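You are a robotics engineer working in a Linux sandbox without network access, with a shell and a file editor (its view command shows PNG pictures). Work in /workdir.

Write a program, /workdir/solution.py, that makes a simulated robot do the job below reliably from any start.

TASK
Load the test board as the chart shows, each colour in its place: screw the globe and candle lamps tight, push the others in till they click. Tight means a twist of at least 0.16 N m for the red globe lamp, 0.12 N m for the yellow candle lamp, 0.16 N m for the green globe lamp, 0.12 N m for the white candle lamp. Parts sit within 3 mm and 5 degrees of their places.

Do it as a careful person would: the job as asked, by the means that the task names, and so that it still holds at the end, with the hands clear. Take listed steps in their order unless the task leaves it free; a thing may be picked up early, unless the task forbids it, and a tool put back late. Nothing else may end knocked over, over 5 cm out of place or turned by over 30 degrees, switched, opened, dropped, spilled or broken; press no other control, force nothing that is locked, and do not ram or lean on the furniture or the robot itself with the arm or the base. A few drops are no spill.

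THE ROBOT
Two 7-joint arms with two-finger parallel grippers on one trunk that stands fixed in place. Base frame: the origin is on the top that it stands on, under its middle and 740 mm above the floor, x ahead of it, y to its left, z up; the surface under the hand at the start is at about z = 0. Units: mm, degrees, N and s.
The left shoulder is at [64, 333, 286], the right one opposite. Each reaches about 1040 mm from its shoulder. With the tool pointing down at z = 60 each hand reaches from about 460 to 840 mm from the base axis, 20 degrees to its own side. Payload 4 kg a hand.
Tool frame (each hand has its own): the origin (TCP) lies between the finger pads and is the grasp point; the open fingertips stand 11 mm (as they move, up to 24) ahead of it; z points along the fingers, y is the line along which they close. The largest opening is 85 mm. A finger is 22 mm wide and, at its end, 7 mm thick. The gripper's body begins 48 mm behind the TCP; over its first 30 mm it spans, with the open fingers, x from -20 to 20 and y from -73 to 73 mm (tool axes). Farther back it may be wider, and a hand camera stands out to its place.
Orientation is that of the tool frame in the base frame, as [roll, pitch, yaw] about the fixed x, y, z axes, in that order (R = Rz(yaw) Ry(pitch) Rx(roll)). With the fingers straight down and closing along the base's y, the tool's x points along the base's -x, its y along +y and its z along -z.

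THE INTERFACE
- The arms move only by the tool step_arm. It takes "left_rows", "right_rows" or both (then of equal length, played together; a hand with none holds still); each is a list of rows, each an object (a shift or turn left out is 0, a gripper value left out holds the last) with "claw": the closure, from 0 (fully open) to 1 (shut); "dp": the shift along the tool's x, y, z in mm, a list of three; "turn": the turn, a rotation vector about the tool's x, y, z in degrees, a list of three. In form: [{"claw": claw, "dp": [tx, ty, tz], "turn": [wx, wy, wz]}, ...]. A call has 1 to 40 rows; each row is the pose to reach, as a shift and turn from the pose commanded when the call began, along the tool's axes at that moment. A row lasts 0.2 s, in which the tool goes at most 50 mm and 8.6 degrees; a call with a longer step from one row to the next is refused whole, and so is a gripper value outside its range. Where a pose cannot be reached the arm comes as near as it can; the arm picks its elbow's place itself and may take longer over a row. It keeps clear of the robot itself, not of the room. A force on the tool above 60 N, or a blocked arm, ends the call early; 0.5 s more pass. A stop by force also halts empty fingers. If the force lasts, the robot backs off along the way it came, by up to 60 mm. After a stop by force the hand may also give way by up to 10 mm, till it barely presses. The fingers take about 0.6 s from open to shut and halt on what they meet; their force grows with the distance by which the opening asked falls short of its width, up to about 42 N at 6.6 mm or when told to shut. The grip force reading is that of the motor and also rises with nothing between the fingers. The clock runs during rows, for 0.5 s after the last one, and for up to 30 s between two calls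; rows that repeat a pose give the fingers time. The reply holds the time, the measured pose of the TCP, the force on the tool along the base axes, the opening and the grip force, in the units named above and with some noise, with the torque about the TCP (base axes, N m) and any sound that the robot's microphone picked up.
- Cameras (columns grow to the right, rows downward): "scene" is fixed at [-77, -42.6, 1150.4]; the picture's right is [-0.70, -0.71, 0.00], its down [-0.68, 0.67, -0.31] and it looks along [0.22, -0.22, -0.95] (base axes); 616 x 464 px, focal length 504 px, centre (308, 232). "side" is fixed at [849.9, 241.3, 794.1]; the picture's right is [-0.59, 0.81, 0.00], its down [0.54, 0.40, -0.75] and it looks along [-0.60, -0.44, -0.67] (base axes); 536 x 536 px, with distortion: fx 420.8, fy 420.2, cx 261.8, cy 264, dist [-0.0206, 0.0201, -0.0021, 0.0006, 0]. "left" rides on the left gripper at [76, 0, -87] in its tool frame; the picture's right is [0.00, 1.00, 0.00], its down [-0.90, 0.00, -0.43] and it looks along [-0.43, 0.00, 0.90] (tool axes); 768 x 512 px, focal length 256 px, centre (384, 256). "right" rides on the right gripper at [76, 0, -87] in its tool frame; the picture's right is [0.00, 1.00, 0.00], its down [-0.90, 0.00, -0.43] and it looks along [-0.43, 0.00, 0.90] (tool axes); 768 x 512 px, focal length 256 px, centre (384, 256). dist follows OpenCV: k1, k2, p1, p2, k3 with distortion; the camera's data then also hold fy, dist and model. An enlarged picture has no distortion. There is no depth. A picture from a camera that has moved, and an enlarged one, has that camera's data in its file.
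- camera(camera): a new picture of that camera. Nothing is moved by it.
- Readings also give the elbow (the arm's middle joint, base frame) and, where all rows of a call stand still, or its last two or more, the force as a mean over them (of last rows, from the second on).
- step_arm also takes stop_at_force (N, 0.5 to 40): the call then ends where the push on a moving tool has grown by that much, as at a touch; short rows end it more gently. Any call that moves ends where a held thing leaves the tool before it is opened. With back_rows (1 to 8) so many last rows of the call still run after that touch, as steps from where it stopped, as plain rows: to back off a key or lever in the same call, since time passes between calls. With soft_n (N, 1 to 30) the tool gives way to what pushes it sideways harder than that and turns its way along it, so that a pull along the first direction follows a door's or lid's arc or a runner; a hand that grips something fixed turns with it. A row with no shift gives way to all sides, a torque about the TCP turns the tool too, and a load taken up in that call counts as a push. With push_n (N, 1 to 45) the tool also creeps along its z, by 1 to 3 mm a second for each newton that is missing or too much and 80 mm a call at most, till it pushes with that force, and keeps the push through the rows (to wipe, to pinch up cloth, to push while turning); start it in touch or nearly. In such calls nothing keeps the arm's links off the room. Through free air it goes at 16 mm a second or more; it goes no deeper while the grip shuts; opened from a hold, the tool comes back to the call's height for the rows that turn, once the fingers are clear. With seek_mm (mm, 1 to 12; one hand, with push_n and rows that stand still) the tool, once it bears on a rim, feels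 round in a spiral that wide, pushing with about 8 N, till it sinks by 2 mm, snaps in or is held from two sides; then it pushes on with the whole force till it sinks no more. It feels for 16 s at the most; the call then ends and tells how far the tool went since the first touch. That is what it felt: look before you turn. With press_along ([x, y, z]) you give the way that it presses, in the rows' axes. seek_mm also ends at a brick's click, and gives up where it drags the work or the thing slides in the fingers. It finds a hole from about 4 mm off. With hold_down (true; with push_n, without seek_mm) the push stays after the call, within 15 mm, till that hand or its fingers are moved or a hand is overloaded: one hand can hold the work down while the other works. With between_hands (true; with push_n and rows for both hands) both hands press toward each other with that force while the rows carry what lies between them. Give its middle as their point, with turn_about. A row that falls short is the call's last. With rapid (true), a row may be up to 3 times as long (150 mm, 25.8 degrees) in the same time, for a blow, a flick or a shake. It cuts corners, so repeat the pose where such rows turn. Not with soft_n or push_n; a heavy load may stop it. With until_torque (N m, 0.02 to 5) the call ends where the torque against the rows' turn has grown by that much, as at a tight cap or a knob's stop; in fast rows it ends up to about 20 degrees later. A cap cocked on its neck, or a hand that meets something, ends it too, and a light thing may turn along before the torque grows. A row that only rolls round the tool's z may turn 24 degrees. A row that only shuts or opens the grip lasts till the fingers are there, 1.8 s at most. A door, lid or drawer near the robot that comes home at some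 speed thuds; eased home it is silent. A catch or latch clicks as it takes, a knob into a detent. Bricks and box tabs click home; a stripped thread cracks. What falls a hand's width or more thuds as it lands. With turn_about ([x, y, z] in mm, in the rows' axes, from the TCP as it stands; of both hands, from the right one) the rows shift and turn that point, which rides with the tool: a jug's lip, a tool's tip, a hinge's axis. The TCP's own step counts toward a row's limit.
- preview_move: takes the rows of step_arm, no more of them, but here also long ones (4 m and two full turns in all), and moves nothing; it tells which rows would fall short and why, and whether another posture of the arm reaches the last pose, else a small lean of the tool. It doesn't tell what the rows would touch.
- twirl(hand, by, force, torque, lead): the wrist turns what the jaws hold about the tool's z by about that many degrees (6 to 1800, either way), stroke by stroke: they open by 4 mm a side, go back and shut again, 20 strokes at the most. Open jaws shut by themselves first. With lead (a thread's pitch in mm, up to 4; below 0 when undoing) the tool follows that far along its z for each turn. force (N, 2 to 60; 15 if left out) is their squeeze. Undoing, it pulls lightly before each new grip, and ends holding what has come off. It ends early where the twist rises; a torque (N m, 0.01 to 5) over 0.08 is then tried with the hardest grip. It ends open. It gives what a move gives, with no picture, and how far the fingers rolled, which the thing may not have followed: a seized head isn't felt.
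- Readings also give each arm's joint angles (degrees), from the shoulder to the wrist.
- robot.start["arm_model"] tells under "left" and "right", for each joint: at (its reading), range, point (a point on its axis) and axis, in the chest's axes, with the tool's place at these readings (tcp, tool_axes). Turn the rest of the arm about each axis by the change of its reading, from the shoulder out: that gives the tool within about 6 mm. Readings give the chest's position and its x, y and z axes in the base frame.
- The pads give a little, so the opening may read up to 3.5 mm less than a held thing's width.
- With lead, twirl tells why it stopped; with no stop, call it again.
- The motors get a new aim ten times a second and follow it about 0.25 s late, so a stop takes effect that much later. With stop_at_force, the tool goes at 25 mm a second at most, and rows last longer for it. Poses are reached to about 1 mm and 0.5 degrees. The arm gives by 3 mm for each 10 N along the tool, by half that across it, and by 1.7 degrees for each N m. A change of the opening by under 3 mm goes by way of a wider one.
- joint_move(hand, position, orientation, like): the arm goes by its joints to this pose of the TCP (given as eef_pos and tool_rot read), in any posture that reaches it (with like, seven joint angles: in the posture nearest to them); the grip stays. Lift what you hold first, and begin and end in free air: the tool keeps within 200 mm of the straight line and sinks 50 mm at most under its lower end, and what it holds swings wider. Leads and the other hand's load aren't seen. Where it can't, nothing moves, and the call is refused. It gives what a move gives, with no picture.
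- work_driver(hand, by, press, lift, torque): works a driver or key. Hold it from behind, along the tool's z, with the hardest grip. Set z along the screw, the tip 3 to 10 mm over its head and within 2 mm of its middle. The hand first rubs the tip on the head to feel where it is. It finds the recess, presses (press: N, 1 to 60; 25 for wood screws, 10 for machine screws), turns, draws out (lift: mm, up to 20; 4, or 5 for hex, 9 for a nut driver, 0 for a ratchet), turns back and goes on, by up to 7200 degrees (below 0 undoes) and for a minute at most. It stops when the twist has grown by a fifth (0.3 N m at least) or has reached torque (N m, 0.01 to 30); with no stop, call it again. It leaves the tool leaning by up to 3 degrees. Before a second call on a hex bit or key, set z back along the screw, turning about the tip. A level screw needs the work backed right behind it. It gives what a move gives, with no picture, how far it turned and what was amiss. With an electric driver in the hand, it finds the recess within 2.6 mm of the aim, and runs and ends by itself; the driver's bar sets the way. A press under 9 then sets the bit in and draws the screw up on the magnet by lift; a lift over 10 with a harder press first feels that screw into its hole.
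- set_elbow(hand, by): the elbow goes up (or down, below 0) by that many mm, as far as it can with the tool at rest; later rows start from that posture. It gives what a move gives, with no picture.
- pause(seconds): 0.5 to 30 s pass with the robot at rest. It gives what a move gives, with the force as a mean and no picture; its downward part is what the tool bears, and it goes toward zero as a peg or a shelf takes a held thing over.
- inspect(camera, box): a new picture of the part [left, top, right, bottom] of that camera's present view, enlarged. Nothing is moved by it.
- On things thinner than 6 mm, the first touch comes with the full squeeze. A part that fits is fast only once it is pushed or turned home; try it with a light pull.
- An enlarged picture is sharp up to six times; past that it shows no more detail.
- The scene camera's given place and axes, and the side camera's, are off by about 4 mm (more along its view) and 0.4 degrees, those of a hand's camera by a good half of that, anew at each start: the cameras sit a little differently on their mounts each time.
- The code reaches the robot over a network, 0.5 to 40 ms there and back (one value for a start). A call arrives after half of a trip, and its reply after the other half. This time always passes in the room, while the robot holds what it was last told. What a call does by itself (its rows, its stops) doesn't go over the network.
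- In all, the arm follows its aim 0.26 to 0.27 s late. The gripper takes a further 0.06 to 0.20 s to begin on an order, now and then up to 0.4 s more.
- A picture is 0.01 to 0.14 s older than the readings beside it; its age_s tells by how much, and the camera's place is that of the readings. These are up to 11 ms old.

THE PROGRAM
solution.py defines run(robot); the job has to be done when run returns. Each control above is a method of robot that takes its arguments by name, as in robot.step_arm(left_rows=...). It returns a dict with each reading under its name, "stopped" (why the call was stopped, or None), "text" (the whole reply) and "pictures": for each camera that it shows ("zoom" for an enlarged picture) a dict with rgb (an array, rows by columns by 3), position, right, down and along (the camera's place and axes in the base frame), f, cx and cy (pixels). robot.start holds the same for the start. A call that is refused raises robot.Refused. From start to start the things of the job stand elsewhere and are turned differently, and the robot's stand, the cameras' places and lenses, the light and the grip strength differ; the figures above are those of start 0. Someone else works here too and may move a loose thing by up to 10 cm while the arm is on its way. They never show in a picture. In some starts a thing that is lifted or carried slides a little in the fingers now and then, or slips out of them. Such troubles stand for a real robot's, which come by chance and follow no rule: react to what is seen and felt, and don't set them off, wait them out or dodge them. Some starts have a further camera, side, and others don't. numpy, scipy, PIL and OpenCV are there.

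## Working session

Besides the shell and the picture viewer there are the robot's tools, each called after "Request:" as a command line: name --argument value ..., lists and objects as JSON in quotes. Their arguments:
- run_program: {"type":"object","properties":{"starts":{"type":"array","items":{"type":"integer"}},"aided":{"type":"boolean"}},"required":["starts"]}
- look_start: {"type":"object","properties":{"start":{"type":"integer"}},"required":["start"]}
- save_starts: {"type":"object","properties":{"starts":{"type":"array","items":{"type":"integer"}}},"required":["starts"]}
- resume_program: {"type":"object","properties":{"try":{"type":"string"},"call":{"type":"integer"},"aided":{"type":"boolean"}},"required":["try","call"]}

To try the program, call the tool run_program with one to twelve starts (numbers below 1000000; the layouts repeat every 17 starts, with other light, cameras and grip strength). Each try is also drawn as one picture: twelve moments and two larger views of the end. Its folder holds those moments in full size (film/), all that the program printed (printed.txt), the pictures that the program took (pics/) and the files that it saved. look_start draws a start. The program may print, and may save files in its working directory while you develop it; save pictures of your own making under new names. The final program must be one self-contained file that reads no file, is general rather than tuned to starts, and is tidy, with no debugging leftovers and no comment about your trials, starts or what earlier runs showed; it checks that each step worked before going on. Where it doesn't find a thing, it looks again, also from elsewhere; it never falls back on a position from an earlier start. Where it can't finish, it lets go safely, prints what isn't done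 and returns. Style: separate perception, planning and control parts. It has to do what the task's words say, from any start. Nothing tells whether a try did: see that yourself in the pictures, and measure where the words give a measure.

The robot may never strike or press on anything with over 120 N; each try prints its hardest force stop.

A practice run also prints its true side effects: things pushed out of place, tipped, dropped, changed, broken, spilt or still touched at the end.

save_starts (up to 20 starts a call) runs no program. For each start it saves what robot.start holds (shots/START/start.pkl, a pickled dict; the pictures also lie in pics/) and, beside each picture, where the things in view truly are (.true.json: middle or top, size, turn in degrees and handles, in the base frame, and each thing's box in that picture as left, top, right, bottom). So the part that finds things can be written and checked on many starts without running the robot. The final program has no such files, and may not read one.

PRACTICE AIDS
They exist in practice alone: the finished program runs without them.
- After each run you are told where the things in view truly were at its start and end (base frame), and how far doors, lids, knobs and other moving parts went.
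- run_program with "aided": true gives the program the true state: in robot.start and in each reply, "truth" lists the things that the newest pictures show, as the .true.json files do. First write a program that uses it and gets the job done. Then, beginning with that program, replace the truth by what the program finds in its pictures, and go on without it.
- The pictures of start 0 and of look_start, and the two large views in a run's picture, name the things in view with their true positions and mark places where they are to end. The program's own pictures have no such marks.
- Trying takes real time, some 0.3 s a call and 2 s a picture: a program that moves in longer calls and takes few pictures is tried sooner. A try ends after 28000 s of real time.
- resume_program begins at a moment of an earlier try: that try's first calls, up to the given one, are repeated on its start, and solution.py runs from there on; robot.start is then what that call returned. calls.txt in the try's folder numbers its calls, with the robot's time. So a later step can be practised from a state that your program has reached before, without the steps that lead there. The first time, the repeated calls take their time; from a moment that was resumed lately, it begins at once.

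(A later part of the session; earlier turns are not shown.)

Request:
run_program --starts '[221,228,229,231,234,226,222,223,224,225,227,230]'

```text
start 221: the program ran to its end; ended at 810 s after 609 calls; force stops 0; side effects: none; picture: runs/027_start221/film.png
truly, at the start (base frame, mm): blue spot lamp middle [404.0, -424.0, 24.0], turned -48.0 degrees; orange spot lamp middle [152.0, 67.0, 24.0], turned 104.0 degrees; pink capsule lamp middle [112.0, -631.0, 29.0], turned 102.0 degrees; purple capsule lamp middle [213.0, 154.0, 29.0], turned 55.0 degrees; red globe lamp middle [322.0, -505.0, 50.0], turned -112.0 degrees; yellow candle lamp middle [145.0, -47.0, 47.0], turned 106.0 degrees; green globe lamp middle [398.0, 207.0, 44.0], turned -127.0 degrees; white candle lamp middle [416.0, -313.0, 47.0], turned -49.0 degrees; black tube lamp middle [427.0, 80.0, 51.0], turned -82.0 degrees; teal tube lamp middle [486.0, -654.0, 51.0], turned 72.0 degrees; loading chart middle [564.0, -150.0, 133.0], turned -88.0 degrees; lamp carrier middle [331.0, -593.0, 13.0], turned -86.0 degrees; lamp carrier middle [310.0, 65.0, 13.0], turned -90.0 degrees
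truly, at the end (base frame, mm): blue spot lamp middle [249.0, -220.0, 52.0], turned -89.0 degrees; orange spot lamp middle [249.0, -340.0, 52.0], turned -89.0 degrees; pink capsule lamp middle [249.0, -160.0, 57.0], turned -90.0 degrees; purple capsule lamp middle [249.0, -280.0, 57.0], turned 89.0 degrees; red globe lamp middle [325.0, -124.0, 72.0], turned -37.0 degrees; yellow candle lamp middle [325.0, -208.0, 75.0], turned 58.0 degrees; green globe lamp middle [325.0, -292.0, 72.0], turned -176.0 degrees; white candle lamp middle [325.0, -376.0, 75.0], turned -56.0 degrees; black tube lamp middle [249.0, -100.0, 79.0], turned -90.0 degrees; teal tube lamp middle [249.0, -400.0, 79.0], turned 90.0 degrees
All lamps are in their sockets.

start 228: the program ran to its end; ended at 619 s after 438 calls; force stops 0; side effects: none; picture: runs/027_start228/film.png
truly, at the start (base frame, mm): blue spot lamp middle [169.0, -330.0, 24.0], turned 44.0 degrees; orange spot lamp middle [288.0, 451.0, 30.0], turned -158.0 degrees; pink capsule lamp middle [221.0, -222.0, 29.0], turned 42.0 degrees; purple capsule lamp middle [408.0, 165.0, 29.0], turned 20.0 degrees; red globe lamp middle [129.0, -216.0, 44.0], turned -45.0 degrees; yellow candle lamp middle [469.0, 436.0, 47.0], turned -135.0 degrees; green globe lamp middle [101.0, 167.0, 44.0], turned 76.0 degrees; white candle lamp middle [440.0, -318.0, 47.0], turned -109.0 degrees; black tube lamp middle [264.0, 294.0, 57.0], turned 146.0 degrees; teal tube lamp middle [365.0, -353.0, 57.0], turned 47.0 degrees; loading chart middle [544.0, -46.0, 133.0], turned -88.0 degrees; lamp carrier middle [310.0, -265.0, 13.0], turned -90.0 degrees; parts crate middle [620.0, -410.0, 45.0], turned -92.0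 degrees
truly, at the end (base frame, mm): blue spot lamp middle [249.0, 80.0, 52.0], turned -88.0 degrees; orange spot lamp middle [249.0, -40.0, 52.0], turned 90.0 degrees; pink capsule lamp middle [249.0, 140.0, 57.0], turned 90.0 degrees; purple capsule lamp middle [249.0, 20.0, 57.0], turned -90.0 degrees; red globe lamp middle [325.0, 176.0, 72.0], turned 3.0 degrees; yellow candle lamp middle [325.0, 92.0, 75.0], turned 177.0 degrees; green globe lamp middle [325.0, 8.0, 72.0], turned 50.0 degrees; white candle lamp middle [325.0, -76.0, 75.0], turned -38.0 degrees; black tube lamp middle [249.0, 200.0, 79.0], turned 90.0 degrees; teal tube lamp middle [249.0, -100.0, 79.0], turned 90.0 degrees
All lamps are in their sockets.

start 229: the program ran to its end; ended at 824 s after 616 calls; force stops 0; side effects: none; picture: runs/027_start229/film.png
truly, at the start (base frame, mm): blue spot lamp middle [156.0, -110.0, 24.0], turned -33.0 degrees; orange spot lamp middle [205.0, 535.0, 24.0], turned -2.0 degrees; pink capsule lamp middle [437.0, -235.0, 29.0], turned 158.0 degrees; purple capsule lamp middle [513.0, 641.0, 29.0], turned -92.0 degrees; red globe lamp middle [416.0, -20.0, 50.0], turned 100.0 degrees; yellow candle lamp middle [322.0, 484.0, 53.0], turned -63.0 degrees; green globe lamp middle [408.0, 388.0, 44.0], turned -169.0 degrees; white candle lamp middle [170.0, 45.0, 47.0], turned -123.0 degrees; black tube lamp middle [83.0, 611.0, 51.0], turned -44.0 degrees; teal tube lamp middle [215.0, -221.0, 51.0], turned 141.0 degrees; lamp carrier middle [350.0, -61.0, 13.0], turned -93.0 degrees; loading chart middle [573.0, 247.0, 133.0], turned -92.0 degrees; lamp carrier middle [338.0, 558.0, 13.0], turned -92.0 degrees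; parts crate middle [620.0, -210.0, 45.0], turned -92.0 degrees
truly, at the end (base frame, mm): blue spot lamp middle [249.0, 280.0, 52.0], turned -91.0 degrees; orange spot lamp middle [249.0, 160.0, 52.0], turned -90.0 degrees; pink capsule lamp middle [249.0, 340.0, 57.0], turned -91.0 degrees; purple capsule lamp middle [249.0, 220.0, 57.0], turned -90.0 degrees; red globe lamp middle [325.0, 376.0, 72.0], turned 158.0 degrees; yellow candle lamp middle [325.0, 292.0, 75.0], turned -104.0 degrees; green globe lamp middle [325.0, 208.0, 72.0], turned -147.0 degrees; white candle lamp middle [325.0, 124.0, 75.0], turned -94.0 degrees; black tube lamp middle [249.0, 400.0, 79.0], turned -90.0 degrees; teal tube lamp middle [249.0, 100.0, 79.0], turned 89.0 degrees
All lamps are in their sockets.

start 231: the program ran to its end; ended at 652 s after 485 calls; force stops 0; side effects: none; picture: runs/027_start231/film.png
truly, at the start (base frame, mm): blue spot lamp middle [205.0, -319.0, 30.0], turned -64.0 degrees; orange spot lamp middle [179.0, 421.0, 24.0], turned 92.0 degrees; pink capsule lamp middle [437.0, -404.0, 29.0], turned -144.0 degrees; purple capsule lamp middle [67.0, 63.0, 29.0], turned 164.0 degrees; red globe lamp middle [297.0, -179.0, 50.0], turned 119.0 degrees; yellow candle lamp middle [434.0, 420.0, 47.0], turned -112.0 degrees; green globe lamp middle [72.0, 220.0, 44.0], turned -164.0 degrees; white candle lamp middle [161.0, -117.0, 47.0], turned -10.0 degrees; black tube lamp middle [427.0, 480.0, 51.0], turned 89.0 degrees; teal tube lamp middle [464.0, -221.0, 51.0], turned 36.0 degrees; loading chart middle [561.0, 113.0, 133.0], turned -80.0 degrees; parts crate middle [620.0, -410.0, 45.0], turned -92.0 degrees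; lamp carrier middle [272.0, -265.0, 13.0], turned -98.0 degrees; lamp carrier middle [310.0, 365.0, 13.0], turned -90.0 degrees
truly, at the end (base frame, mm): blue spot lamp middle [249.0, 80.0, 52.0], turned -91.0 degrees; orange spot lamp middle [249.0, -40.0, 52.0], turned -90.0 degrees; pink capsule lamp middle [249.0, 140.0, 57.0], turned -92.0 degrees; purple capsule lamp middle [249.0, 20.0, 57.0], turned -90.0 degrees; red globe lamp middle [325.0, 176.0, 72.0], turned 159.0 degrees; yellow candle lamp middle [325.0, 92.0, 75.0], turned -156.0 degrees; green globe lamp middle [325.0, 8.0, 72.0], turned 160.0 degrees; white candle lamp middle [325.0, -76.0, 75.0], turned 9.0 degrees; black tube lamp middle [249.0, 200.0, 79.0], turned 90.0 degrees; teal tube lamp middle [249.0, -100.0, 79.0], turned 90.0 degrees
All lamps are in their sockets.

start 234: the program ran to its end; ended at 918 s after 663 calls; force stops 0; side effects: none; picture: runs/027_start234/film.png
truly, at the start (base frame, mm): blue spot lamp middle [182.0, -546.0, 24.0], turned -113.0 degrees; orange spot lamp middle [513.0, 279.0, 24.0], turned 78.0 degrees; pink capsule lamp middle [206.0, -330.0, 29.0], turned -42.0 degrees; purple capsule lamp middle [362.0, 350.0, 35.0], turned 54.0 degrees; red globe lamp middle [403.0, 20.0, 44.0], turned -137.0 degrees; yellow candle lamp middle [156.0, 439.0, 47.0], turned 47.0 degrees; green globe lamp middle [172.0, 319.0, 44.0], turned -129.0 degrees; white candle lamp middle [291.0, -502.0, 47.0], turned 12.0 degrees; black tube lamp middle [434.0, 345.0, 51.0], turned -153.0 degrees; teal tube lamp middle [406.0, -349.0, 51.0], turned -144.0 degrees; loading chart middle [594.0, -95.0, 133.0], turned -102.0 degrees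; lamp carrier middle [310.0, -365.0, 13.0], turned -90.0 degrees; lamp carrier middle [310.0, 265.0, 13.0], turned -90.0 degrees; parts crate middle [620.0, -510.0, 45.0], turned -92.0 degrees
truly, at the end (base frame, mm): blue spot lamp middle [249.0, -20.0, 52.0], turned 92.0 degrees; orange spot lamp middle [249.0, -140.0, 52.0], turned 90.0 degrees; pink capsule lamp middle [249.0, 40.0, 57.0], turned -92.0 degrees; purple capsule lamp middle [249.0, -80.0, 57.0], turned -90.0 degrees; red globe lamp middle [325.0, 76.0, 72.0], turned -111.0 degrees; yellow candle lamp middle [325.0, -8.0, 75.0], turned -76.0 degrees; green globe lamp middle [325.0, -92.0, 72.0], turned 56.0 degrees; white candle lamp middle [325.0, -176.0, 75.0], turned 84.0 degrees; black tube lamp middle [249.0, 100.0, 79.0], turned 90.0 degrees; teal tube lamp middle [249.0, -200.0, 79.0], turned -90.0 degrees
Setback: the pink capsule lamp could not be measured.
All lamps are in their sockets.

start 226: the program ran to its end; ended at 898 s after 651 calls; force stops 0; side effects: none; picture: runs/027_start226/film.png
truly, at the start (base frame, mm): blue spot lamp middle [464.0, -218.0, 24.0], turned 136.0 degrees; orange spot lamp middle [234.0, 437.0, 30.0], turned 0.0 degrees; pink capsule lamp middle [212.0, -97.0, 35.0], turned 29.0 degrees; purple capsule lamp middle [386.0, 217.0, 29.0], turned -169.0 degrees; red globe lamp middle [381.0, -108.0, 44.0], turned -29.0 degrees; yellow candle lamp middle [189.0, 285.0, 47.0], turned -131.0 degrees; green globe lamp middle [423.0, 555.0, 44.0], turned -45.0 degrees; white candle lamp middle [188.0, 74.0, 47.0], turned 35.0 degrees; black tube lamp middle [428.0, 284.0, 8.0], turned -160.0 degrees; teal tube lamp middle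 [457.0, -131.0, 51.0], turned 81.0 degrees; parts crate middle [620.0, -260.0, 45.0], turned -92.0 degrees; loading chart middle [573.0, 199.0, 133.0], turned -73.0 degrees; lamp carrier middle [271.0, 522.0, 13.0], turned -71.0 degrees; lamp carrier middle [189.0, -129.0, 13.0], turned -73.0 degrees
truly, at the end (base frame, mm): blue spot lamp middle [249.0, 230.0, 52.0], turned -90.0 degrees; orange spot lamp middle [249.0, 110.0, 52.0], turned -89.0 degrees; pink capsule lamp middle [249.0, 290.0, 57.0], turned 90.0 degrees; purple capsule lamp middle [249.0, 170.0, 57.0], turned 87.0 degrees; red globe lamp middle [325.0, 326.0, 72.0], turned 23.0 degrees; yellow candle lamp middle [325.0, 242.0, 75.0], turned 1.0 degrees; green globe lamp middle [325.0, 158.0, 72.0], turned -97.0 degrees; white candle lamp middle [325.0, 74.0, 75.0], turned 51.0 degrees; black tube lamp middle [249.0, 350.0, 79.0], turned -91.0 degrees; teal tube lamp middle [249.0, 50.0, 79.0], turned 90.0 degrees
All lamps are in their sockets.

start 222: the program ran to its end; ended at 851 s after 603 calls; force stops 0; side effects: none; picture: runs/027_start222/film.png
truly, at the start (base frame, mm): blue spot lamp middle [359.0, -641.0, 24.0], turned 173.0 degrees; orange spot lamp middle [378.0, -65.0, 24.0], turned -115.0 degrees; pink capsule lamp middle [294.0, -343.0, 27.0], turned -108.0 degrees; purple capsule lamp middle [120.0, 17.0, 29.0], turned 95.0 degrees; red globe lamp middle [415.0, -315.0, 44.0], turned 7.0 degrees; yellow candle lamp middle [532.0, 244.0, 47.0], turned 15.0 degrees; green globe lamp middle [85.0, 169.0, 44.0], turned -37.0 degrees; white candle lamp middle [140.0, -419.0, 47.0], turned 80.0 degrees; black tube lamp middle [420.0, 58.0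, 51.0], turned -20.0 degrees; teal tube lamp middle [407.0, -203.0, 51.0], turned 47.0 degrees; parts crate middle [620.0, -610.0, 45.0], turned -92.0 degrees; loading chart middle [573.0, -138.0, 133.0], turned -94.0 degrees; lamp carrier middle [329.0, -455.0, 13.0], turned -89.0 degrees
truly, at the end (base frame, mm): blue spot lamp middle [249.0, -120.0, 52.0], turned -92.0 degrees; orange spot lamp middle [249.0, -240.0, 52.0], turned -90.0 degrees; pink capsule lamp middle [249.0, -60.0, 57.0], turned 91.0 degrees; purple capsule lamp middle [249.0, -180.0, 57.0], turned 91.0 degrees; red globe lamp middle [325.0, -24.0, 72.0], turned -8.0 degrees; yellow candle lamp middle [325.0, -108.0, 75.0], turned -40.0 degrees; green globe lamp middle [325.0, -192.0, 72.0], turned -91.0 degrees; white candle lamp middle [325.0, -276.0, 75.0], turned -170.0 degrees; black tube lamp middle [249.0, 0.0, 79.0], turned -90.0 degrees; teal tube lamp middle [249.0, -300.0, 79.0], turned 90.0 degrees
Setback: the red globe lamp could not be measured.
All lamps are in their sockets.

start 223: the program ran to its end; ended at 708 s after 502 calls; force stops 0; side effects: none; picture: runs/027_start223/film.png
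truly, at the start (base frame, mm): blue spot lamp middle [479.0, -321.0, 24.0], turned 173.0 degrees; orange spot lamp middle [382.0, 23.0, 24.0], turned -93.0 degrees; pink capsule lamp middle [144.0, -188.0, 29.0], turned 77.0 degrees; purple capsule lamp middle [419.0, -68.0, 29.0], turned 49.0 degrees; red globe lamp middle [319.0, -446.0, 50.0], turned 96.0 degrees; yellow candle lamp middle [201.0, 166.0, 47.0], turned -168.0 degrees; green globe lamp middle [547.0, 222.0, 44.0], turned -16.0 degrees; white candle lamp middle [98.0, -417.0, 47.0], turned 15.0 degrees; black tube lamp middle [83.0, 99.0, 51.0], turned -27.0 degrees; teal tube lamp middle [130.0, -274.0, 51.0], turned -73.0 degrees; loading chart middle [559.0, -63.0, 133.0], turned -90.0 degrees; parts crate middle [620.0, -510.0, 45.0], turned -92.0 degrees; lamp carrier middle [314.0, -364.0, 13.0], turned -90.0 degrees
truly, at the end (base frame, mm): blue spot lamp middle [249.0, -20.0, 52.0], turned -90.0 degrees; orange spot lamp middle [249.0, -140.0, 52.0], turned 92.0 degrees; pink capsule lamp middle [249.0, 40.0, 57.0], turned 91.0 degrees; purple capsule lamp middle [249.0, -80.0, 57.0], turned 90.0 degrees; red globe lamp middle [325.0, 76.0, 72.0], turned 177.0 degrees; yellow candle lamp middle [325.0, -8.0, 75.0], turned 168.0 degrees; green globe lamp middle [325.0, -92.0, 72.0], turned -61.0 degrees; white candle lamp middle [325.0, -176.0, 75.0], turned -177.0 degrees; black tube lamp middle [249.0, 100.0, 79.0], turned -90.0 degrees; teal tube lamp middle [249.0, -200.0, 79.0], turned -91.0 degrees
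Setback: the orange spot lamp could not be measured.
All lamps are in their sockets.

start 224: the program ran to its end; ended at 927 s after 663 calls; force stops 0; side effects: none; picture: runs/027_start224/film.png
truly, at the start (base frame, mm): blue spot lamp middle [379.0, -273.0, 24.0], turned 33.0 degrees; orange spot lamp middle [117.0, 431.0, 24.0], turned -100.0 degrees; pink capsule lamp middle [47.0, -165.0, 29.0], turned -159.0 degrees; purple capsule lamp middle [195.0, 421.0, 29.0], turned -162.0 degrees; red globe lamp middle [157.0, -92.0, 44.0], turned -92.0 degrees; yellow candle lamp middle [171.0, 518.0, 47.0], turned -105.0 degrees; green globe lamp middle [271.0, 442.0, 22.0], turned 148.0 degrees; white candle lamp middle [143.0, -239.0, 47.0], turned -97.0 degrees; black tube lamp middle [426.0, 208.0, 51.0], turned 14.0 degrees; teal tube lamp middle [429.0, -115.0, 51.0], turned 117.0 degrees; loading chart middle [575.0, 120.0, 133.0], turned -94.0 degrees; lamp carrier middle [310.0, -115.0, 13.0], turned -90.0 degrees; lamp carrier middle [338.0, 541.0, 13.0], turned -101.0 degrees; parts crate middle [620.0, -260.0, 45.0], turned -92.0 degrees
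truly, at the end (base frame, mm): blue spot lamp middle [249.0, 230.0, 52.0], turned 90.0 degrees; orange spot lamp middle [249.0, 110.0, 52.0], turned 90.0 degrees; pink capsule lamp middle [249.0, 290.0, 57.0], turned -86.0 degrees; purple capsule lamp middle [249.0, 170.0, 57.0], turned -89.0 degrees; red globe lamp middle [325.0, 326.0, 72.0], turned -107.0 degrees; yellow candle lamp middle [325.0, 242.0, 75.0], turned -100.0 degrees; green globe lamp middle [325.0, 158.0, 72.0], turned -118.0 degrees; white candle lamp middle [325.0, 74.0, 75.0], turned -59.0 degrees; black tube lamp middle [249.0, 350.0, 79.0], turned 90.0 degrees; teal tube lamp middle [249.0, 50.0, 79.0], turned 90.0 degrees
All lamps are in their sockets.

start 225: the program ran to its end; ended at 921 s after 688 calls; force stops 0; side effects: none; picture: runs/027_start225/film.png
truly, at the start (base frame, mm): blue spot lamp middle [198.0, -558.0, 24.0], turned 8.0 degrees; orange spot lamp middle [251.0, 63.0, 24.0], turned 73.0 degrees; pink capsule lamp middle [228.0, -624.0, 29.0], turned 109.0 degrees; purple capsule lamp middle [439.0, 118.0, 29.0], turned -120.0 degrees; red globe lamp middle [402.0, -296.0, 44.0], turned 64.0 degrees; yellow candle lamp middle [358.0, 310.0, 47.0], turned 54.0 degrees; green globe lamp middle [80.0, 107.0, 44.0], turned -18.0 degrees; white candle lamp middle [192.0, -461.0, 18.0], turned -152.0 degrees; black tube lamp middle [417.0, -54.0, 51.0], turned -15.0 degrees; teal tube lamp middle [412.0, -405.0, 51.0], turned -161.0 degrees; loading chart middle [580.0, -208.0, 133.0], turned -99.0 degrees; lamp carrier middle [310.0, 165.0, 13.0], turned -90.0 degrees; lamp carrier middle [310.0, -465.0, 13.0], turned -90.0 degrees
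truly, at the end (base frame, mm): blue spot lamp middle [249.0, -120.0, 52.0], turned 91.0 degrees; orange spot lamp middle [249.0, -240.0, 52.0], turned -91.0 degrees; pink capsule lamp middle [249.0, -60.0, 57.0], turned -86.0 degrees; purple capsule lamp middle [249.0, -180.0, 57.0], turned -89.0 degrees; red globe lamp middle [325.0, -24.0, 72.0], turned 115.0 degrees; yellow candle lamp middle [325.0, -108.0, 75.0], turned -86.0 degrees; green globe lamp middle [325.0, -192.0, 72.0], turned -67.0 degrees; white candle lamp middle [325.0, -276.0, 75.0], turned 125.0 degrees; black tube lamp middle [249.0, 0.0, 79.0], turned 90.0 degrees; teal tube lamp middle [249.0, -300.0, 79.0], turned -90.0 degrees
All lamps are in their sockets.

start 227: the program ran to its end; ended at 625 s after 461 calls; force stops 0; side effects: none; picture: runs/027_start227/film.png
truly, at the start (base frame, mm): blue spot lamp middle [190.0, -592.0, 24.0], turned -109.0 degrees; orange spot lamp middle [498.0, 79.0, 24.0], turned -74.0 degrees; pink capsule lamp middle [480.0, -622.0, 29.0], turned 27.0 degrees; purple capsule lamp middle [179.0, -69.0, 29.0], turned 110.0 degrees; red globe lamp middle [388.0, -204.0, 44.0], turned 37.0 degrees; yellow candle lamp middle [399.0, 229.0, 47.0], turned 11.0 degrees; green globe lamp middle [138.0, 93.0, 44.0], turned -164.0 degrees; white candle lamp middle [297.0, -735.0, 47.0], turned -171.0 degrees; black tube lamp middle [84.0, 24.0, 51.0], turned 130.0 degrees; teal tube lamp middle [412.0, -274.0, 51.0], turned 12.0 degrees; parts crate middle [620.0, -710.0, 45.0], turned -92.0 degrees; lamp carrier middle [310.0, -565.0, 13.0], turned -90.0 degrees; loading chart middle [573.0, -244.0, 133.0], turned -86.0 degrees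; lamp carrier middle [310.0, 65.0, 13.0], turned -90.0 degrees
truly, at the end (base frame, mm): blue spot lamp middle [249.0, -220.0, 52.0], turned -90.0 degrees; orange spot lamp middle [249.0, -340.0, 52.0], turned -90.0 degrees; pink capsule lamp middle [249.0, -160.0, 57.0], turned 91.0 degrees; purple capsule lamp middle [249.0, -280.0, 57.0], turned 89.0 degrees; red globe lamp middle [325.0, -124.0, 72.0], turned 53.0 degrees; yellow candle lamp middle [325.0, -208.0, 75.0], turned -16.0 degrees; green globe lamp middle [325.0, -292.0, 72.0], turned 135.0 degrees; white candle lamp middle [325.0, -376.0, 75.0], turned -116.0 degrees; black tube lamp middle [249.0, -100.0, 79.0], turned -90.0 degrees; teal tube lamp middle [249.0, -400.0, 79.0], turned -90.0 degrees
All lamps are in their sockets.

start 230: the program ran to its end; ended at 871 s after 628 calls; force stops 0; side effects: none; picture: runs/027_start230/film.png
truly, at the start (base frame, mm): blue spot lamp middle [216.0, -360.0, 24.0], turned 84.0 degrees; orange spot lamp middle [212.0, 65.0, 24.0], turned -67.0 degrees; pink capsule lamp middle [556.0, -326.0, 29.0], turned 42.0 degrees; purple capsule lamp middle [209.0, 315.0, 29.0], turned -5.0 degrees; red globe lamp middle [337.0, -347.0, 36.0], turned -155.0 degrees; yellow candle lamp middle [506.0, 222.0, 47.0], turned -9.0 degrees; green globe lamp middle [403.0, 90.0, 44.0], turned -109.0 degrees; white candle lamp middle [238.0, -618.0, 47.0], turned 104.0 degrees; black tube lamp middle [421.0, 289.0, 51.0], turned 86.0 degrees; teal tube lamp middle [131.0, -510.0, 51.0], turned -143.0 degrees; loading chart middle [552.0, -45.0, 133.0], turned -90.0 degrees; lamp carrier middle [310.0, 165.0, 13.0], turned -90.0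 degrees; lamp carrier middle [310.0, -465.0, 13.0], turned -90.0 degrees; parts crate middle [620.0, -610.0, 45.0], turned -92.0 degrees
truly, at the end (base frame, mm): blue spot lamp middle [249.0, -120.0, 52.0], turned -90.0 degrees; orange spot lamp middle [249.0, -240.0, 52.0], turned -90.0 degrees; pink capsule lamp middle [249.0, -60.0, 57.0], turned 91.0 degrees; purple capsule lamp middle [249.0, -180.0, 57.0], turned 91.0 degrees; red globe lamp middle [325.0, -24.0, 72.0], turned -45.0 degrees; yellow candle lamp middle [325.0, -108.0, 75.0], turned -51.0 degrees; green globe lamp middle [325.0, -192.0, 72.0], turned -137.0 degrees; white candle lamp middle [325.0, -276.0, 75.0], turned 170.0 degrees; black tube lamp middle [249.0, 0.0, 79.0], turned 89.0 degrees; teal tube lamp middle [249.0, -300.0, 79.0], turned -90.0 degrees
All lamps are in their sockets.
```

View /workdir/runs/027_start224/film.png

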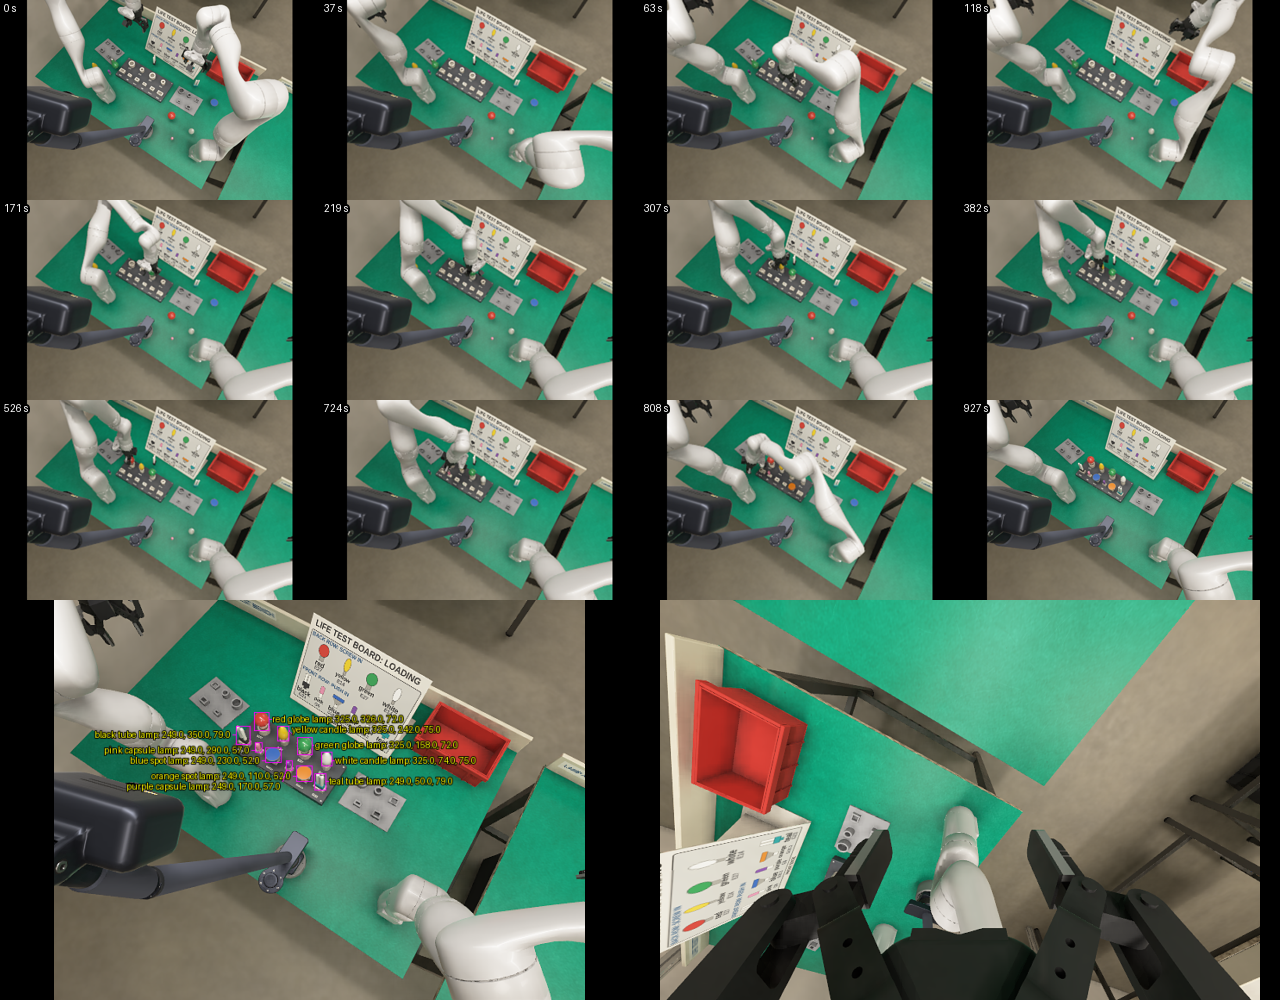

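```bash
cd /workdir; cat src/24_fit.py src/28_measure.py
```

```text
# ======================================================================================
# Perception: measuring by edges
# ======================================================================================

MOUNT_SHIFT, MOUNT_TURN = 2.0, 0.3      # about how far a camera sits off its given pose
POSSIBLE, DOUBTFUL, LIKELY, SURE, CERTAIN = 0.14, 0.22, 0.4, 0.65, 0.95     # merits of a lamp's pose
POOR_FIT, FAIR_FIT = 0.16, 0.26                 # share of an outline that lies on edges
ABSENT = -0.3                                   # how well a view suits a lamp that is not there
CLEAR_PLUG = 4.5                                # by how much the best turn of a plug outdoes the others


@dataclass(eq=False)
class Edges:
    """Points of a model's outline in one view, and where along their normals the picture has its edges."""
    view: View
    points: np.ndarray
    normals: np.ndarray
    found: np.ndarray       # pixels
    strength: np.ndarray    # 0 where no edge was found, up to 1
    pixel_size: float

    def misses(self, T):
        """How far the outline of the model in a pose lies from the edges, in mm."""
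        return ((self.view.project(place(T, self.points)) - self.found) * self.normals).sum(-1) * self.pixel_size

    def agreement(self, T):
        """For each point, from 0 to 1: whether the outline of the model in a pose lies on an edge."""
        return self.strength * np.exp(-(self.misses(T) / (0.5 + 0.5 * self.pixel_size)) ** 2)

    def residuals(self, T):
        misses = self.misses(T) / (0.2 + 0.35 * self.pixel_size)
        return 0.4 * self.strength * misses / (1 + 0.25 * misses ** 2) ** 0.25


def find_edges(view, T, points, normals, reach, rate):
    """Searches across an outline, up to a reach in mm. rate(step in tone, label inside, label outside) is 0 to 1."""
    pixel_size = view.pixel_size(place(T, points.mean(0)))
    pace = float(np.clip(0.15 / pixel_size, 0.5, 1.5))
    half = int(max(reach / pixel_size, 1.5) / pace) + 4
    offsets = np.arange(-half, half + 1) * pace
    pixels = view.project(place(T, points))
    lines = pixels[:, None] + offsets[:, None] * normals[:, None]
    aside = normals[:, None, ::-1] * (1, -1) * pace * 1.5
    tones = sum(view.tones(lines + k * aside) for k in (-1, 0, 1)) / 3
    steps = -4.0 * ndimage.gaussian_filter1d(tones, 1.6, axis=1, order=1, mode="nearest")
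    size = norm(steps)
    peaks = (size >= np.roll(size, 1, 1)) & (size > np.roll(size, -1, 1)) & (np.abs(offsets) <= (half - 3) * pace)
    apart = max(2.0, 4 * pace) * normals[:, None]
    ratings = peaks * rate(steps, view.lookup(lines - apart), view.lookup(lines + apart))
    best = (ratings * np.exp(-0.7 * (offsets / offsets[-4]) ** 2)).argmax(1).clip(1, 2 * half - 1)
    rows = np.arange(len(points))
    before, at, after = (size[rows, best + k] for k in (-1, 0, 1))
    shift = offsets[best] + pace * np.clip(0.5 * (before - after) / np.minimum(before - 2 * at + after, -1e-9), -1, 1)
    return Edges(view, points, normals, pixels + shift[:, None] * normals, ratings[rows, best], pixel_size)


def in_sight(view, points, obstacles, margin=2.0):
    """Whether points lie in the picture with nothing in front of them."""
    pixels = view.project(points)
    around = pixels[:, None] + (3 + margin / view.pixel_size(points.mean(0))) * grid((-1, 1), (-1, 1))
    seen = (view.lookup(around) > 0).all(1)
    if seen.any():
        seen[seen] = ~obstacles.hides(view.eye, points[seen] + 2.5 * unit(view.eye - points[seen]))
    return seen


def face_edges(view, T, points, outward, reach, ground=None):
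    """The edges of a pale face in the x-y plane of a pose, near points of its outline. A label may be
    given for the ground against which it stands."""
    pixels = view.project(place(T, points))
    normals = unit(view.project(place(T, points + np.cross(UP, outward))) - pixels)[:, ::-1] * (1, -1)
    normals *= np.sign((normals * (view.project(place(T, points + outward)) - pixels)).sum(1, keepdims=True))

    def rate(step, inside, outside):
        return np.tanh(np.maximum(step[..., 0] - 0.02, 0) / 0.12) * (ground is None or outside == ground)

    return find_edges(view, T, points, normals, reach, rate)


def socket_edges(view, board, obstacles, reach):
    """The far edges and the sides of the sockets' tops; in steep views their near edges too."""
    points, outward = (np.vstack(parts) for parts in zip(*map(socket_rim, range(len(SOCKETS)))))
    sight = unit(points - place(inverse(board), view.eye))
    seen = in_sight(view, place(board, points), obstacles) & (sight[:, 2] < -0.6)
    if seen.sum() < 40:
        return None
    edges = face_edges(view, board, points[seen], outward[seen], reach)
    wall = np.maximum(-(sight * outward)[seen].sum(1), 0) * 20 / edges.pixel_size
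    edges.strength *= np.where((wall > 0.5) & (wall < 6), 0.2, 1.0)
    return edges


def calibrate(world, views):
    """Fits the board's pose, and how each camera sits on its mount, to the edges of the sockets."""
    cameras = list({view.optics: None for view in views})
    start, obstacles = world.board, Obstacles(world.solids(board=False))
    tops = Pattern(SOCKET_TOPS)

    def apply(values):
        for optics, v in zip(cameras, values[3:].reshape(-1, 6)):
            optics.correction = pose(v[:3] * MOUNT_SHIFT) @ turn(v[3:] * MOUNT_TURN)
        return start @ flat_pose(*values[:3])

    mounts = [np.r_[c.correction[:3, 3] / MOUNT_SHIFT, turn_vector(c.correction) / MOUNT_TURN] for c in cameras]
    values = np.r_[np.zeros(3), np.ravel(mounts)]
    boards = [climb(lambda some: tops.score([view], some), start, (4, 4, 0, 0, 0, 0.3), rounds=5)[1] for view in views]
    for reach in (3.0, 2.0, 1.2, 1.0):
        edges = [e for view, board in zip(views, boards) if (e := socket_edges(view, board, obstacles, reach))]

        def residuals(v):
            board = apply(v)
            return np.concatenate([v[:3] / 50, v[3:]] + [e.residuals(board) for e in edges])

        values = least_squares(residuals, values, max_nfev=10).x
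        boards = [apply(values)] * len(views)
    world.board = boards[0]


def measure_chart(world, views):
    """Fits the chart's pose to the lower edge and the sides of its sheet."""
    parts = [(grid([SHEET_X[0]], np.arange(-200, 201, 10), [0]), -X_AXIS)]
    parts += [(grid(np.arange(15, 130, 8), [side * SHEET_HALF_WIDTH], [0]), side * Y_AXIS) for side in (1, -1)]
    points = np.vstack([some for some, _ in parts])
    outward = np.vstack([np.tile(way, (len(some), 1)) for some, way in parts])
    obstacles = Obstacles(world.columns)
    for reach in (14.0, 7.0, 3.0):
        sheet = world.chart @ SHEET
        facing = [view for view in views if place(inverse(sheet), view.eye)[2] > 30]
        edges = [face_edges(view, sheet, points[seen], outward[seen], reach, LABEL["mat"]) for view in facing
                 if (seen := in_sight(view, place(sheet, points), obstacles)).sum() > 10]

        def residuals(v):
            return np.concatenate([v / 3] + [e.residuals(world.chart @ flat_pose(*v) @ SHEET) for e in edges])

        world.chart = world.chart @ flat_pose(*least_squares(residuals, np.zeros(3), max_nfev=15).x)


def lamp_edges(view, lamp, T, obstacles, reach):
    """The edges along the outline of a lamp and between its pieces of different finish."""
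    hulls = []
    for piece in lamp.kind.pieces:
        pixels = view.project(place(T, piece.corners))
        order = cv2.convexHull(pixels.astype(np.float32), returnPoints=False)[:, 0]
        order = np.append(order, order[0])
        sides = np.diff(pixels[order], axis=0)
        hulls.append((piece, order, pixels[order], norm(sides), unit(sides)[:, ::-1] * (1, -1)))
    pixel_size, eye_height = view.pixel_size(place(T, lamp.kind.heart)), place(inverse(T), view.eye)[2]
    found = []
    for piece, order, pixels, lengths, normals in hulls:
        ends = np.r_[0, np.cumsum(lengths)]
        along = np.arange(0, ends[-1], max(1.5 / pixel_size, 2.0))
        points = np.column_stack([np.interp(along, ends, c) for c in piece.corners[order].T])
        outward = normals[np.searchsorted(ends, along, "right") - 1]
        beyond = view.project(place(T, points)) + outward * 0.4 / pixel_size
        shown = np.ones(len(points), bool)
        for other, _, rim, _, rim_normals in hulls:
            low, high = other.corners[:, 2].min(), other.corners[:, 2].max()
            in_front = eye_height > low if low > piece.corners[0, 2] else eye_height < high
            if other is not piece and (in_front or other.finish == piece.finish):
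                shown &= (beyond @ rim_normals.T - (rim[:-1] * rim_normals).sum(1)).max(1) > 0
        table = suits(piece.finish, lamp.colour)
        found.append((points[shown], outward[shown], np.tile(table, (shown.sum(), 1))))
    points, normals, tables = (np.vstack(parts) for parts in zip(*found))
    seen = in_sight(view, place(T, points), obstacles, 0.5)
    if seen.sum() < 12:
        return None
    rows, tables = np.arange(seen.sum())[:, None], tables[seen]

    def rate(step, inside, outside):
        plausible = np.clip(0.6 + 0.55 * tables[rows, inside], 0, 1) * np.where(tables[rows, outside] == 1, 0.45, 1)
        return np.tanh(np.maximum(norm(step) - 0.025, 0) / 0.1) * plausible * (outside > 0) * (inside > 0)

    return find_edges(view, T, points[seen], normals[seen], reach, rate)


def fit_lamp(lamp, views, start, obstacles, spread, reaches=(6, 4, 2.5, 1.5, 1), axes=np.eye(3)):
    """Fits a lamp's outline to its edges. The spread tells how far the start may be off, along and about
    some axes, at the lamp's heart. Returns (share of the outline that lies on an edge, pose)."""
    centre, values, edges = place(start, lamp.kind.heart), np.zeros(6), []

    def moved(v):
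        return pose(axes @ (v * spread)[:3]) @ turn(axes @ (v * spread)[3:], centre) @ start

    for reach in reaches:
        edges = [e for view in views if (e := lamp_edges(view, lamp, moved(values), obstacles, reach))]
        if not edges:
            return 0.0, start

        def residuals(v):
            T = moved(v)
            return np.concatenate([v] + [e.residuals(T) for e in edges])

        values = least_squares(residuals, values, max_nfev=6).x
    T = moved(values)
    return np.concatenate([e.agreement(T) for e in edges]).mean(), T


def visible_labels(lamp, T, view, obstacles):
    """(finish, label) at points on the side of a lamp that faces a camera; none if half of it is out of sight."""
    points, normals, finishes = lamp.kind.surface
    points = place(T, points)
    facing = (normals @ T[:3, :3].T * unit(view.eye - points)).sum(1) > 0.35
    seen = facing & in_sight(view, points, obstacles, 0.5)
    return list(zip(finishes[seen], view.lookup(view.project(points[seen])))) if seen.sum() > 0.5 * facing.sum() else []


def colour_lead(lamp, T, views, obstacles):
    """How much better views suit a lamp's own colour than its twin's: from about -1.5 to 1.5."""
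    lead = suits("own", lamp.colour) - suits("own", TWIN[lamp.colour])
    votes = [lead[label] for view in views
             for finish, label in visible_labels(lamp, T, view, obstacles) if finish == "own"]
    return sum(votes) / (len(votes) + 5)


def well_seen(view, points):
    """Whether a view shows points clearly, from near enough and from above."""
    around = view.project(points)[:, None] + 15 / view.pixel_size(points.mean(0)) * grid((-1, 1), (-1, 1))
    steep = angle_between(view.eye - points, UP) < 58
    return (view.lookup(around) > 0).all(1) & steep & (place(inverse(view.pose), points)[:, 2] < 600)


def presence(world, lamp, view):
    """How well a view shows a lamp where it is thought to be: about 1 if it is there, below 0 if not,
    and 0 if that place is out of sight."""
    labels = visible_labels(lamp, lamp.pose, view, obstacles_around(world, lamp))
    return np.mean([suits(finish, lamp.colour)[label] for finish, label in labels] or [0.0])


def measure_lamp(world, lamp, views):
    """Refines the pose of a lamp on the bench from close views. Returns (quality of the fit, pose).
    The quality is no better than what the newest view shows."""
    obstacles, leans = obstacles_around(world, lamp), 12.0 * (not plumb(lamp.pose))
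    roll = 0.0 if lamp.kind.lead or lamp.kind.plug_top else 15.0
    quality, T = fit_lamp(lamp, views, lamp.pose, obstacles, (4, 4, 3, leans, leans, roll), axes=lamp.pose[:3, :3])
    newest = lamp_edges(views[-1], lamp, T, obstacles, 1.0)
    return min(quality, 1.5 * newest.agreement(T).mean()) if newest else quality, straightened(T, lamp.kind.heart)


def plug_points(lamp):
    points = lamp.kind.surface[0]
    return place(lamp.pose, points[(points[:, 2] > 3) & (points[:, 2] < lamp.kind.plug_top)][:12])


def off_edge(T, eyes):
    """By how many degrees cameras miss seeing the plug of a lamp in a pose edge-on."""
    return wrap(heading(place(inverse(T), eyes)), 180)


def find_plug(lamp, T, views, obstacles):
    """Turns a round lamp about its axis until its plug fits the views. Returns (how clear that is, pose)."""
    def score(S):
        edges = [e for view in views if (e := lamp_edges(view, lamp, S, obstacles, 0.8))]
        return sum((e.agreement(S) - 0.3)[e.points[:, 2] < lamp.kind.plug_top].sum() for e in edges)

    yaws = np.arange(0, 180, 7.5)
    scores = ndimage.gaussian_filter1d([score(T @ turn(UP * yaw)) for yaw in yaws], 0.7, mode="wrap")
    best = yaws[scores.argmax()]
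    clearness = scores.max() - scores[np.abs(wrap(yaws - best, 180)) > 25].max()
    return clearness, fit_plug(lamp, T @ turn(UP * best), views, obstacles)


def fit_plug(lamp, T, views, obstacles):
    """Fits the turn of a round lamp to the edges of its base. Each view may see the lamp shifted a little,
    and those that see the plug edge-on count most."""
    def poses(v):
        return [pose(0.7 * shift) @ T @ turn(UP * 10 * v[0]) for shift in v[1:].reshape(-1, 3)]

    values = np.zeros(1 + 3 * len(views))
    shares = [0.3 + 0.7 * np.cos(np.radians(off_edge(T, view.eye))) ** 2 for view in views]
    for reach in (1.0, 1.0, 0.8, 0.6):
        edges = [lamp_edges(view, lamp, S, obstacles, reach) for view, S in zip(views, poses(values))]

        def residuals(v):
            return np.concatenate([v] + [share * e.residuals(S)[e.points[:, 2] < lamp.kind.plug_top + 14]
                                         for e, S, share in zip(edges, poses(v), shares) if e])

        values = least_squares(residuals, values, max_nfev=8).x
    return T @ turn(UP * 10 * values[0])


def measure_held(world, lamp, view, held):
    """Refines the pose of a held lamp in the tool's frame. Returns (quality of the fit, pose).
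    The lamp is taken to have slid or swung between the pads only if the view clearly says so."""
    obstacles, T, axes = Obstacles(world.solids(without=[lamp])), view.tool @ held, view.tool[:3, :3]
    ways = [(0.05, UP)] + [(0.09, axes[:, 2])] * bool(axes[2, 2] > -0.95)
    starts = [(doubt, pose(way * slide) @ T) for doubt, way in ways for slide in (-12, -9, -6, -3, 3, 6, 9, 12)]
    starts += [(0.12, turn(axes[:, 1] * angle, view.tool[:3, 3]) @ T) for angle in (-14, -9, -4, 4, 9, 14)]
    fits = []
    for doubt, start in [(0.0, T)] + starts:
        spread = (0.7, 0.3, 1, 0.5, 1, 0.7) if doubt else (0.5, 0.3, 0.5, 0.5, 0.7, 0.7)
        quality, S = fit_lamp(lamp, [view], start, obstacles, spread, (2, 1) if doubt else (1.5, 1, 1), axes)
        edges = lamp_edges(view, lamp, S, obstacles, 1.0)
        fits.append((len(edges.points) if edges else 0, doubt, quality, S))
    most = max(map(first, fits)) + 30
    _, _, quality, S = max(fits, key=lambda fit: (fit[2] - POOR_FIT) * fit[0] / most - 0.8 * fit[1])
    return quality, inverse(view.tool) @ S


def stands_there(world, lamp, view):
    """Whether a view shows a lamp in its socket upright and as deep as it is thought to be."""
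    obstacles = obstacles_around(world, lamp)
    there, _ = fit_lamp(lamp, [view], lamp.pose, obstacles, (0.5, 0.5, 0.7, 0.7, 0.7, 3), (1.5, 1, 1))
    quality, T = fit_lamp(lamp, [view], lamp.pose, obstacles, (0.5, 0.5, 6, 1.5, 1.5, 3))
    if there > max(0.85 * quality, POOR_FIT):
        return True
    return quality > POOR_FIT and norm(T[:3, 3] - lamp.pose[:3, 3]) < 4.5 and angle_between(T[:3, 2], UP) < 4
```

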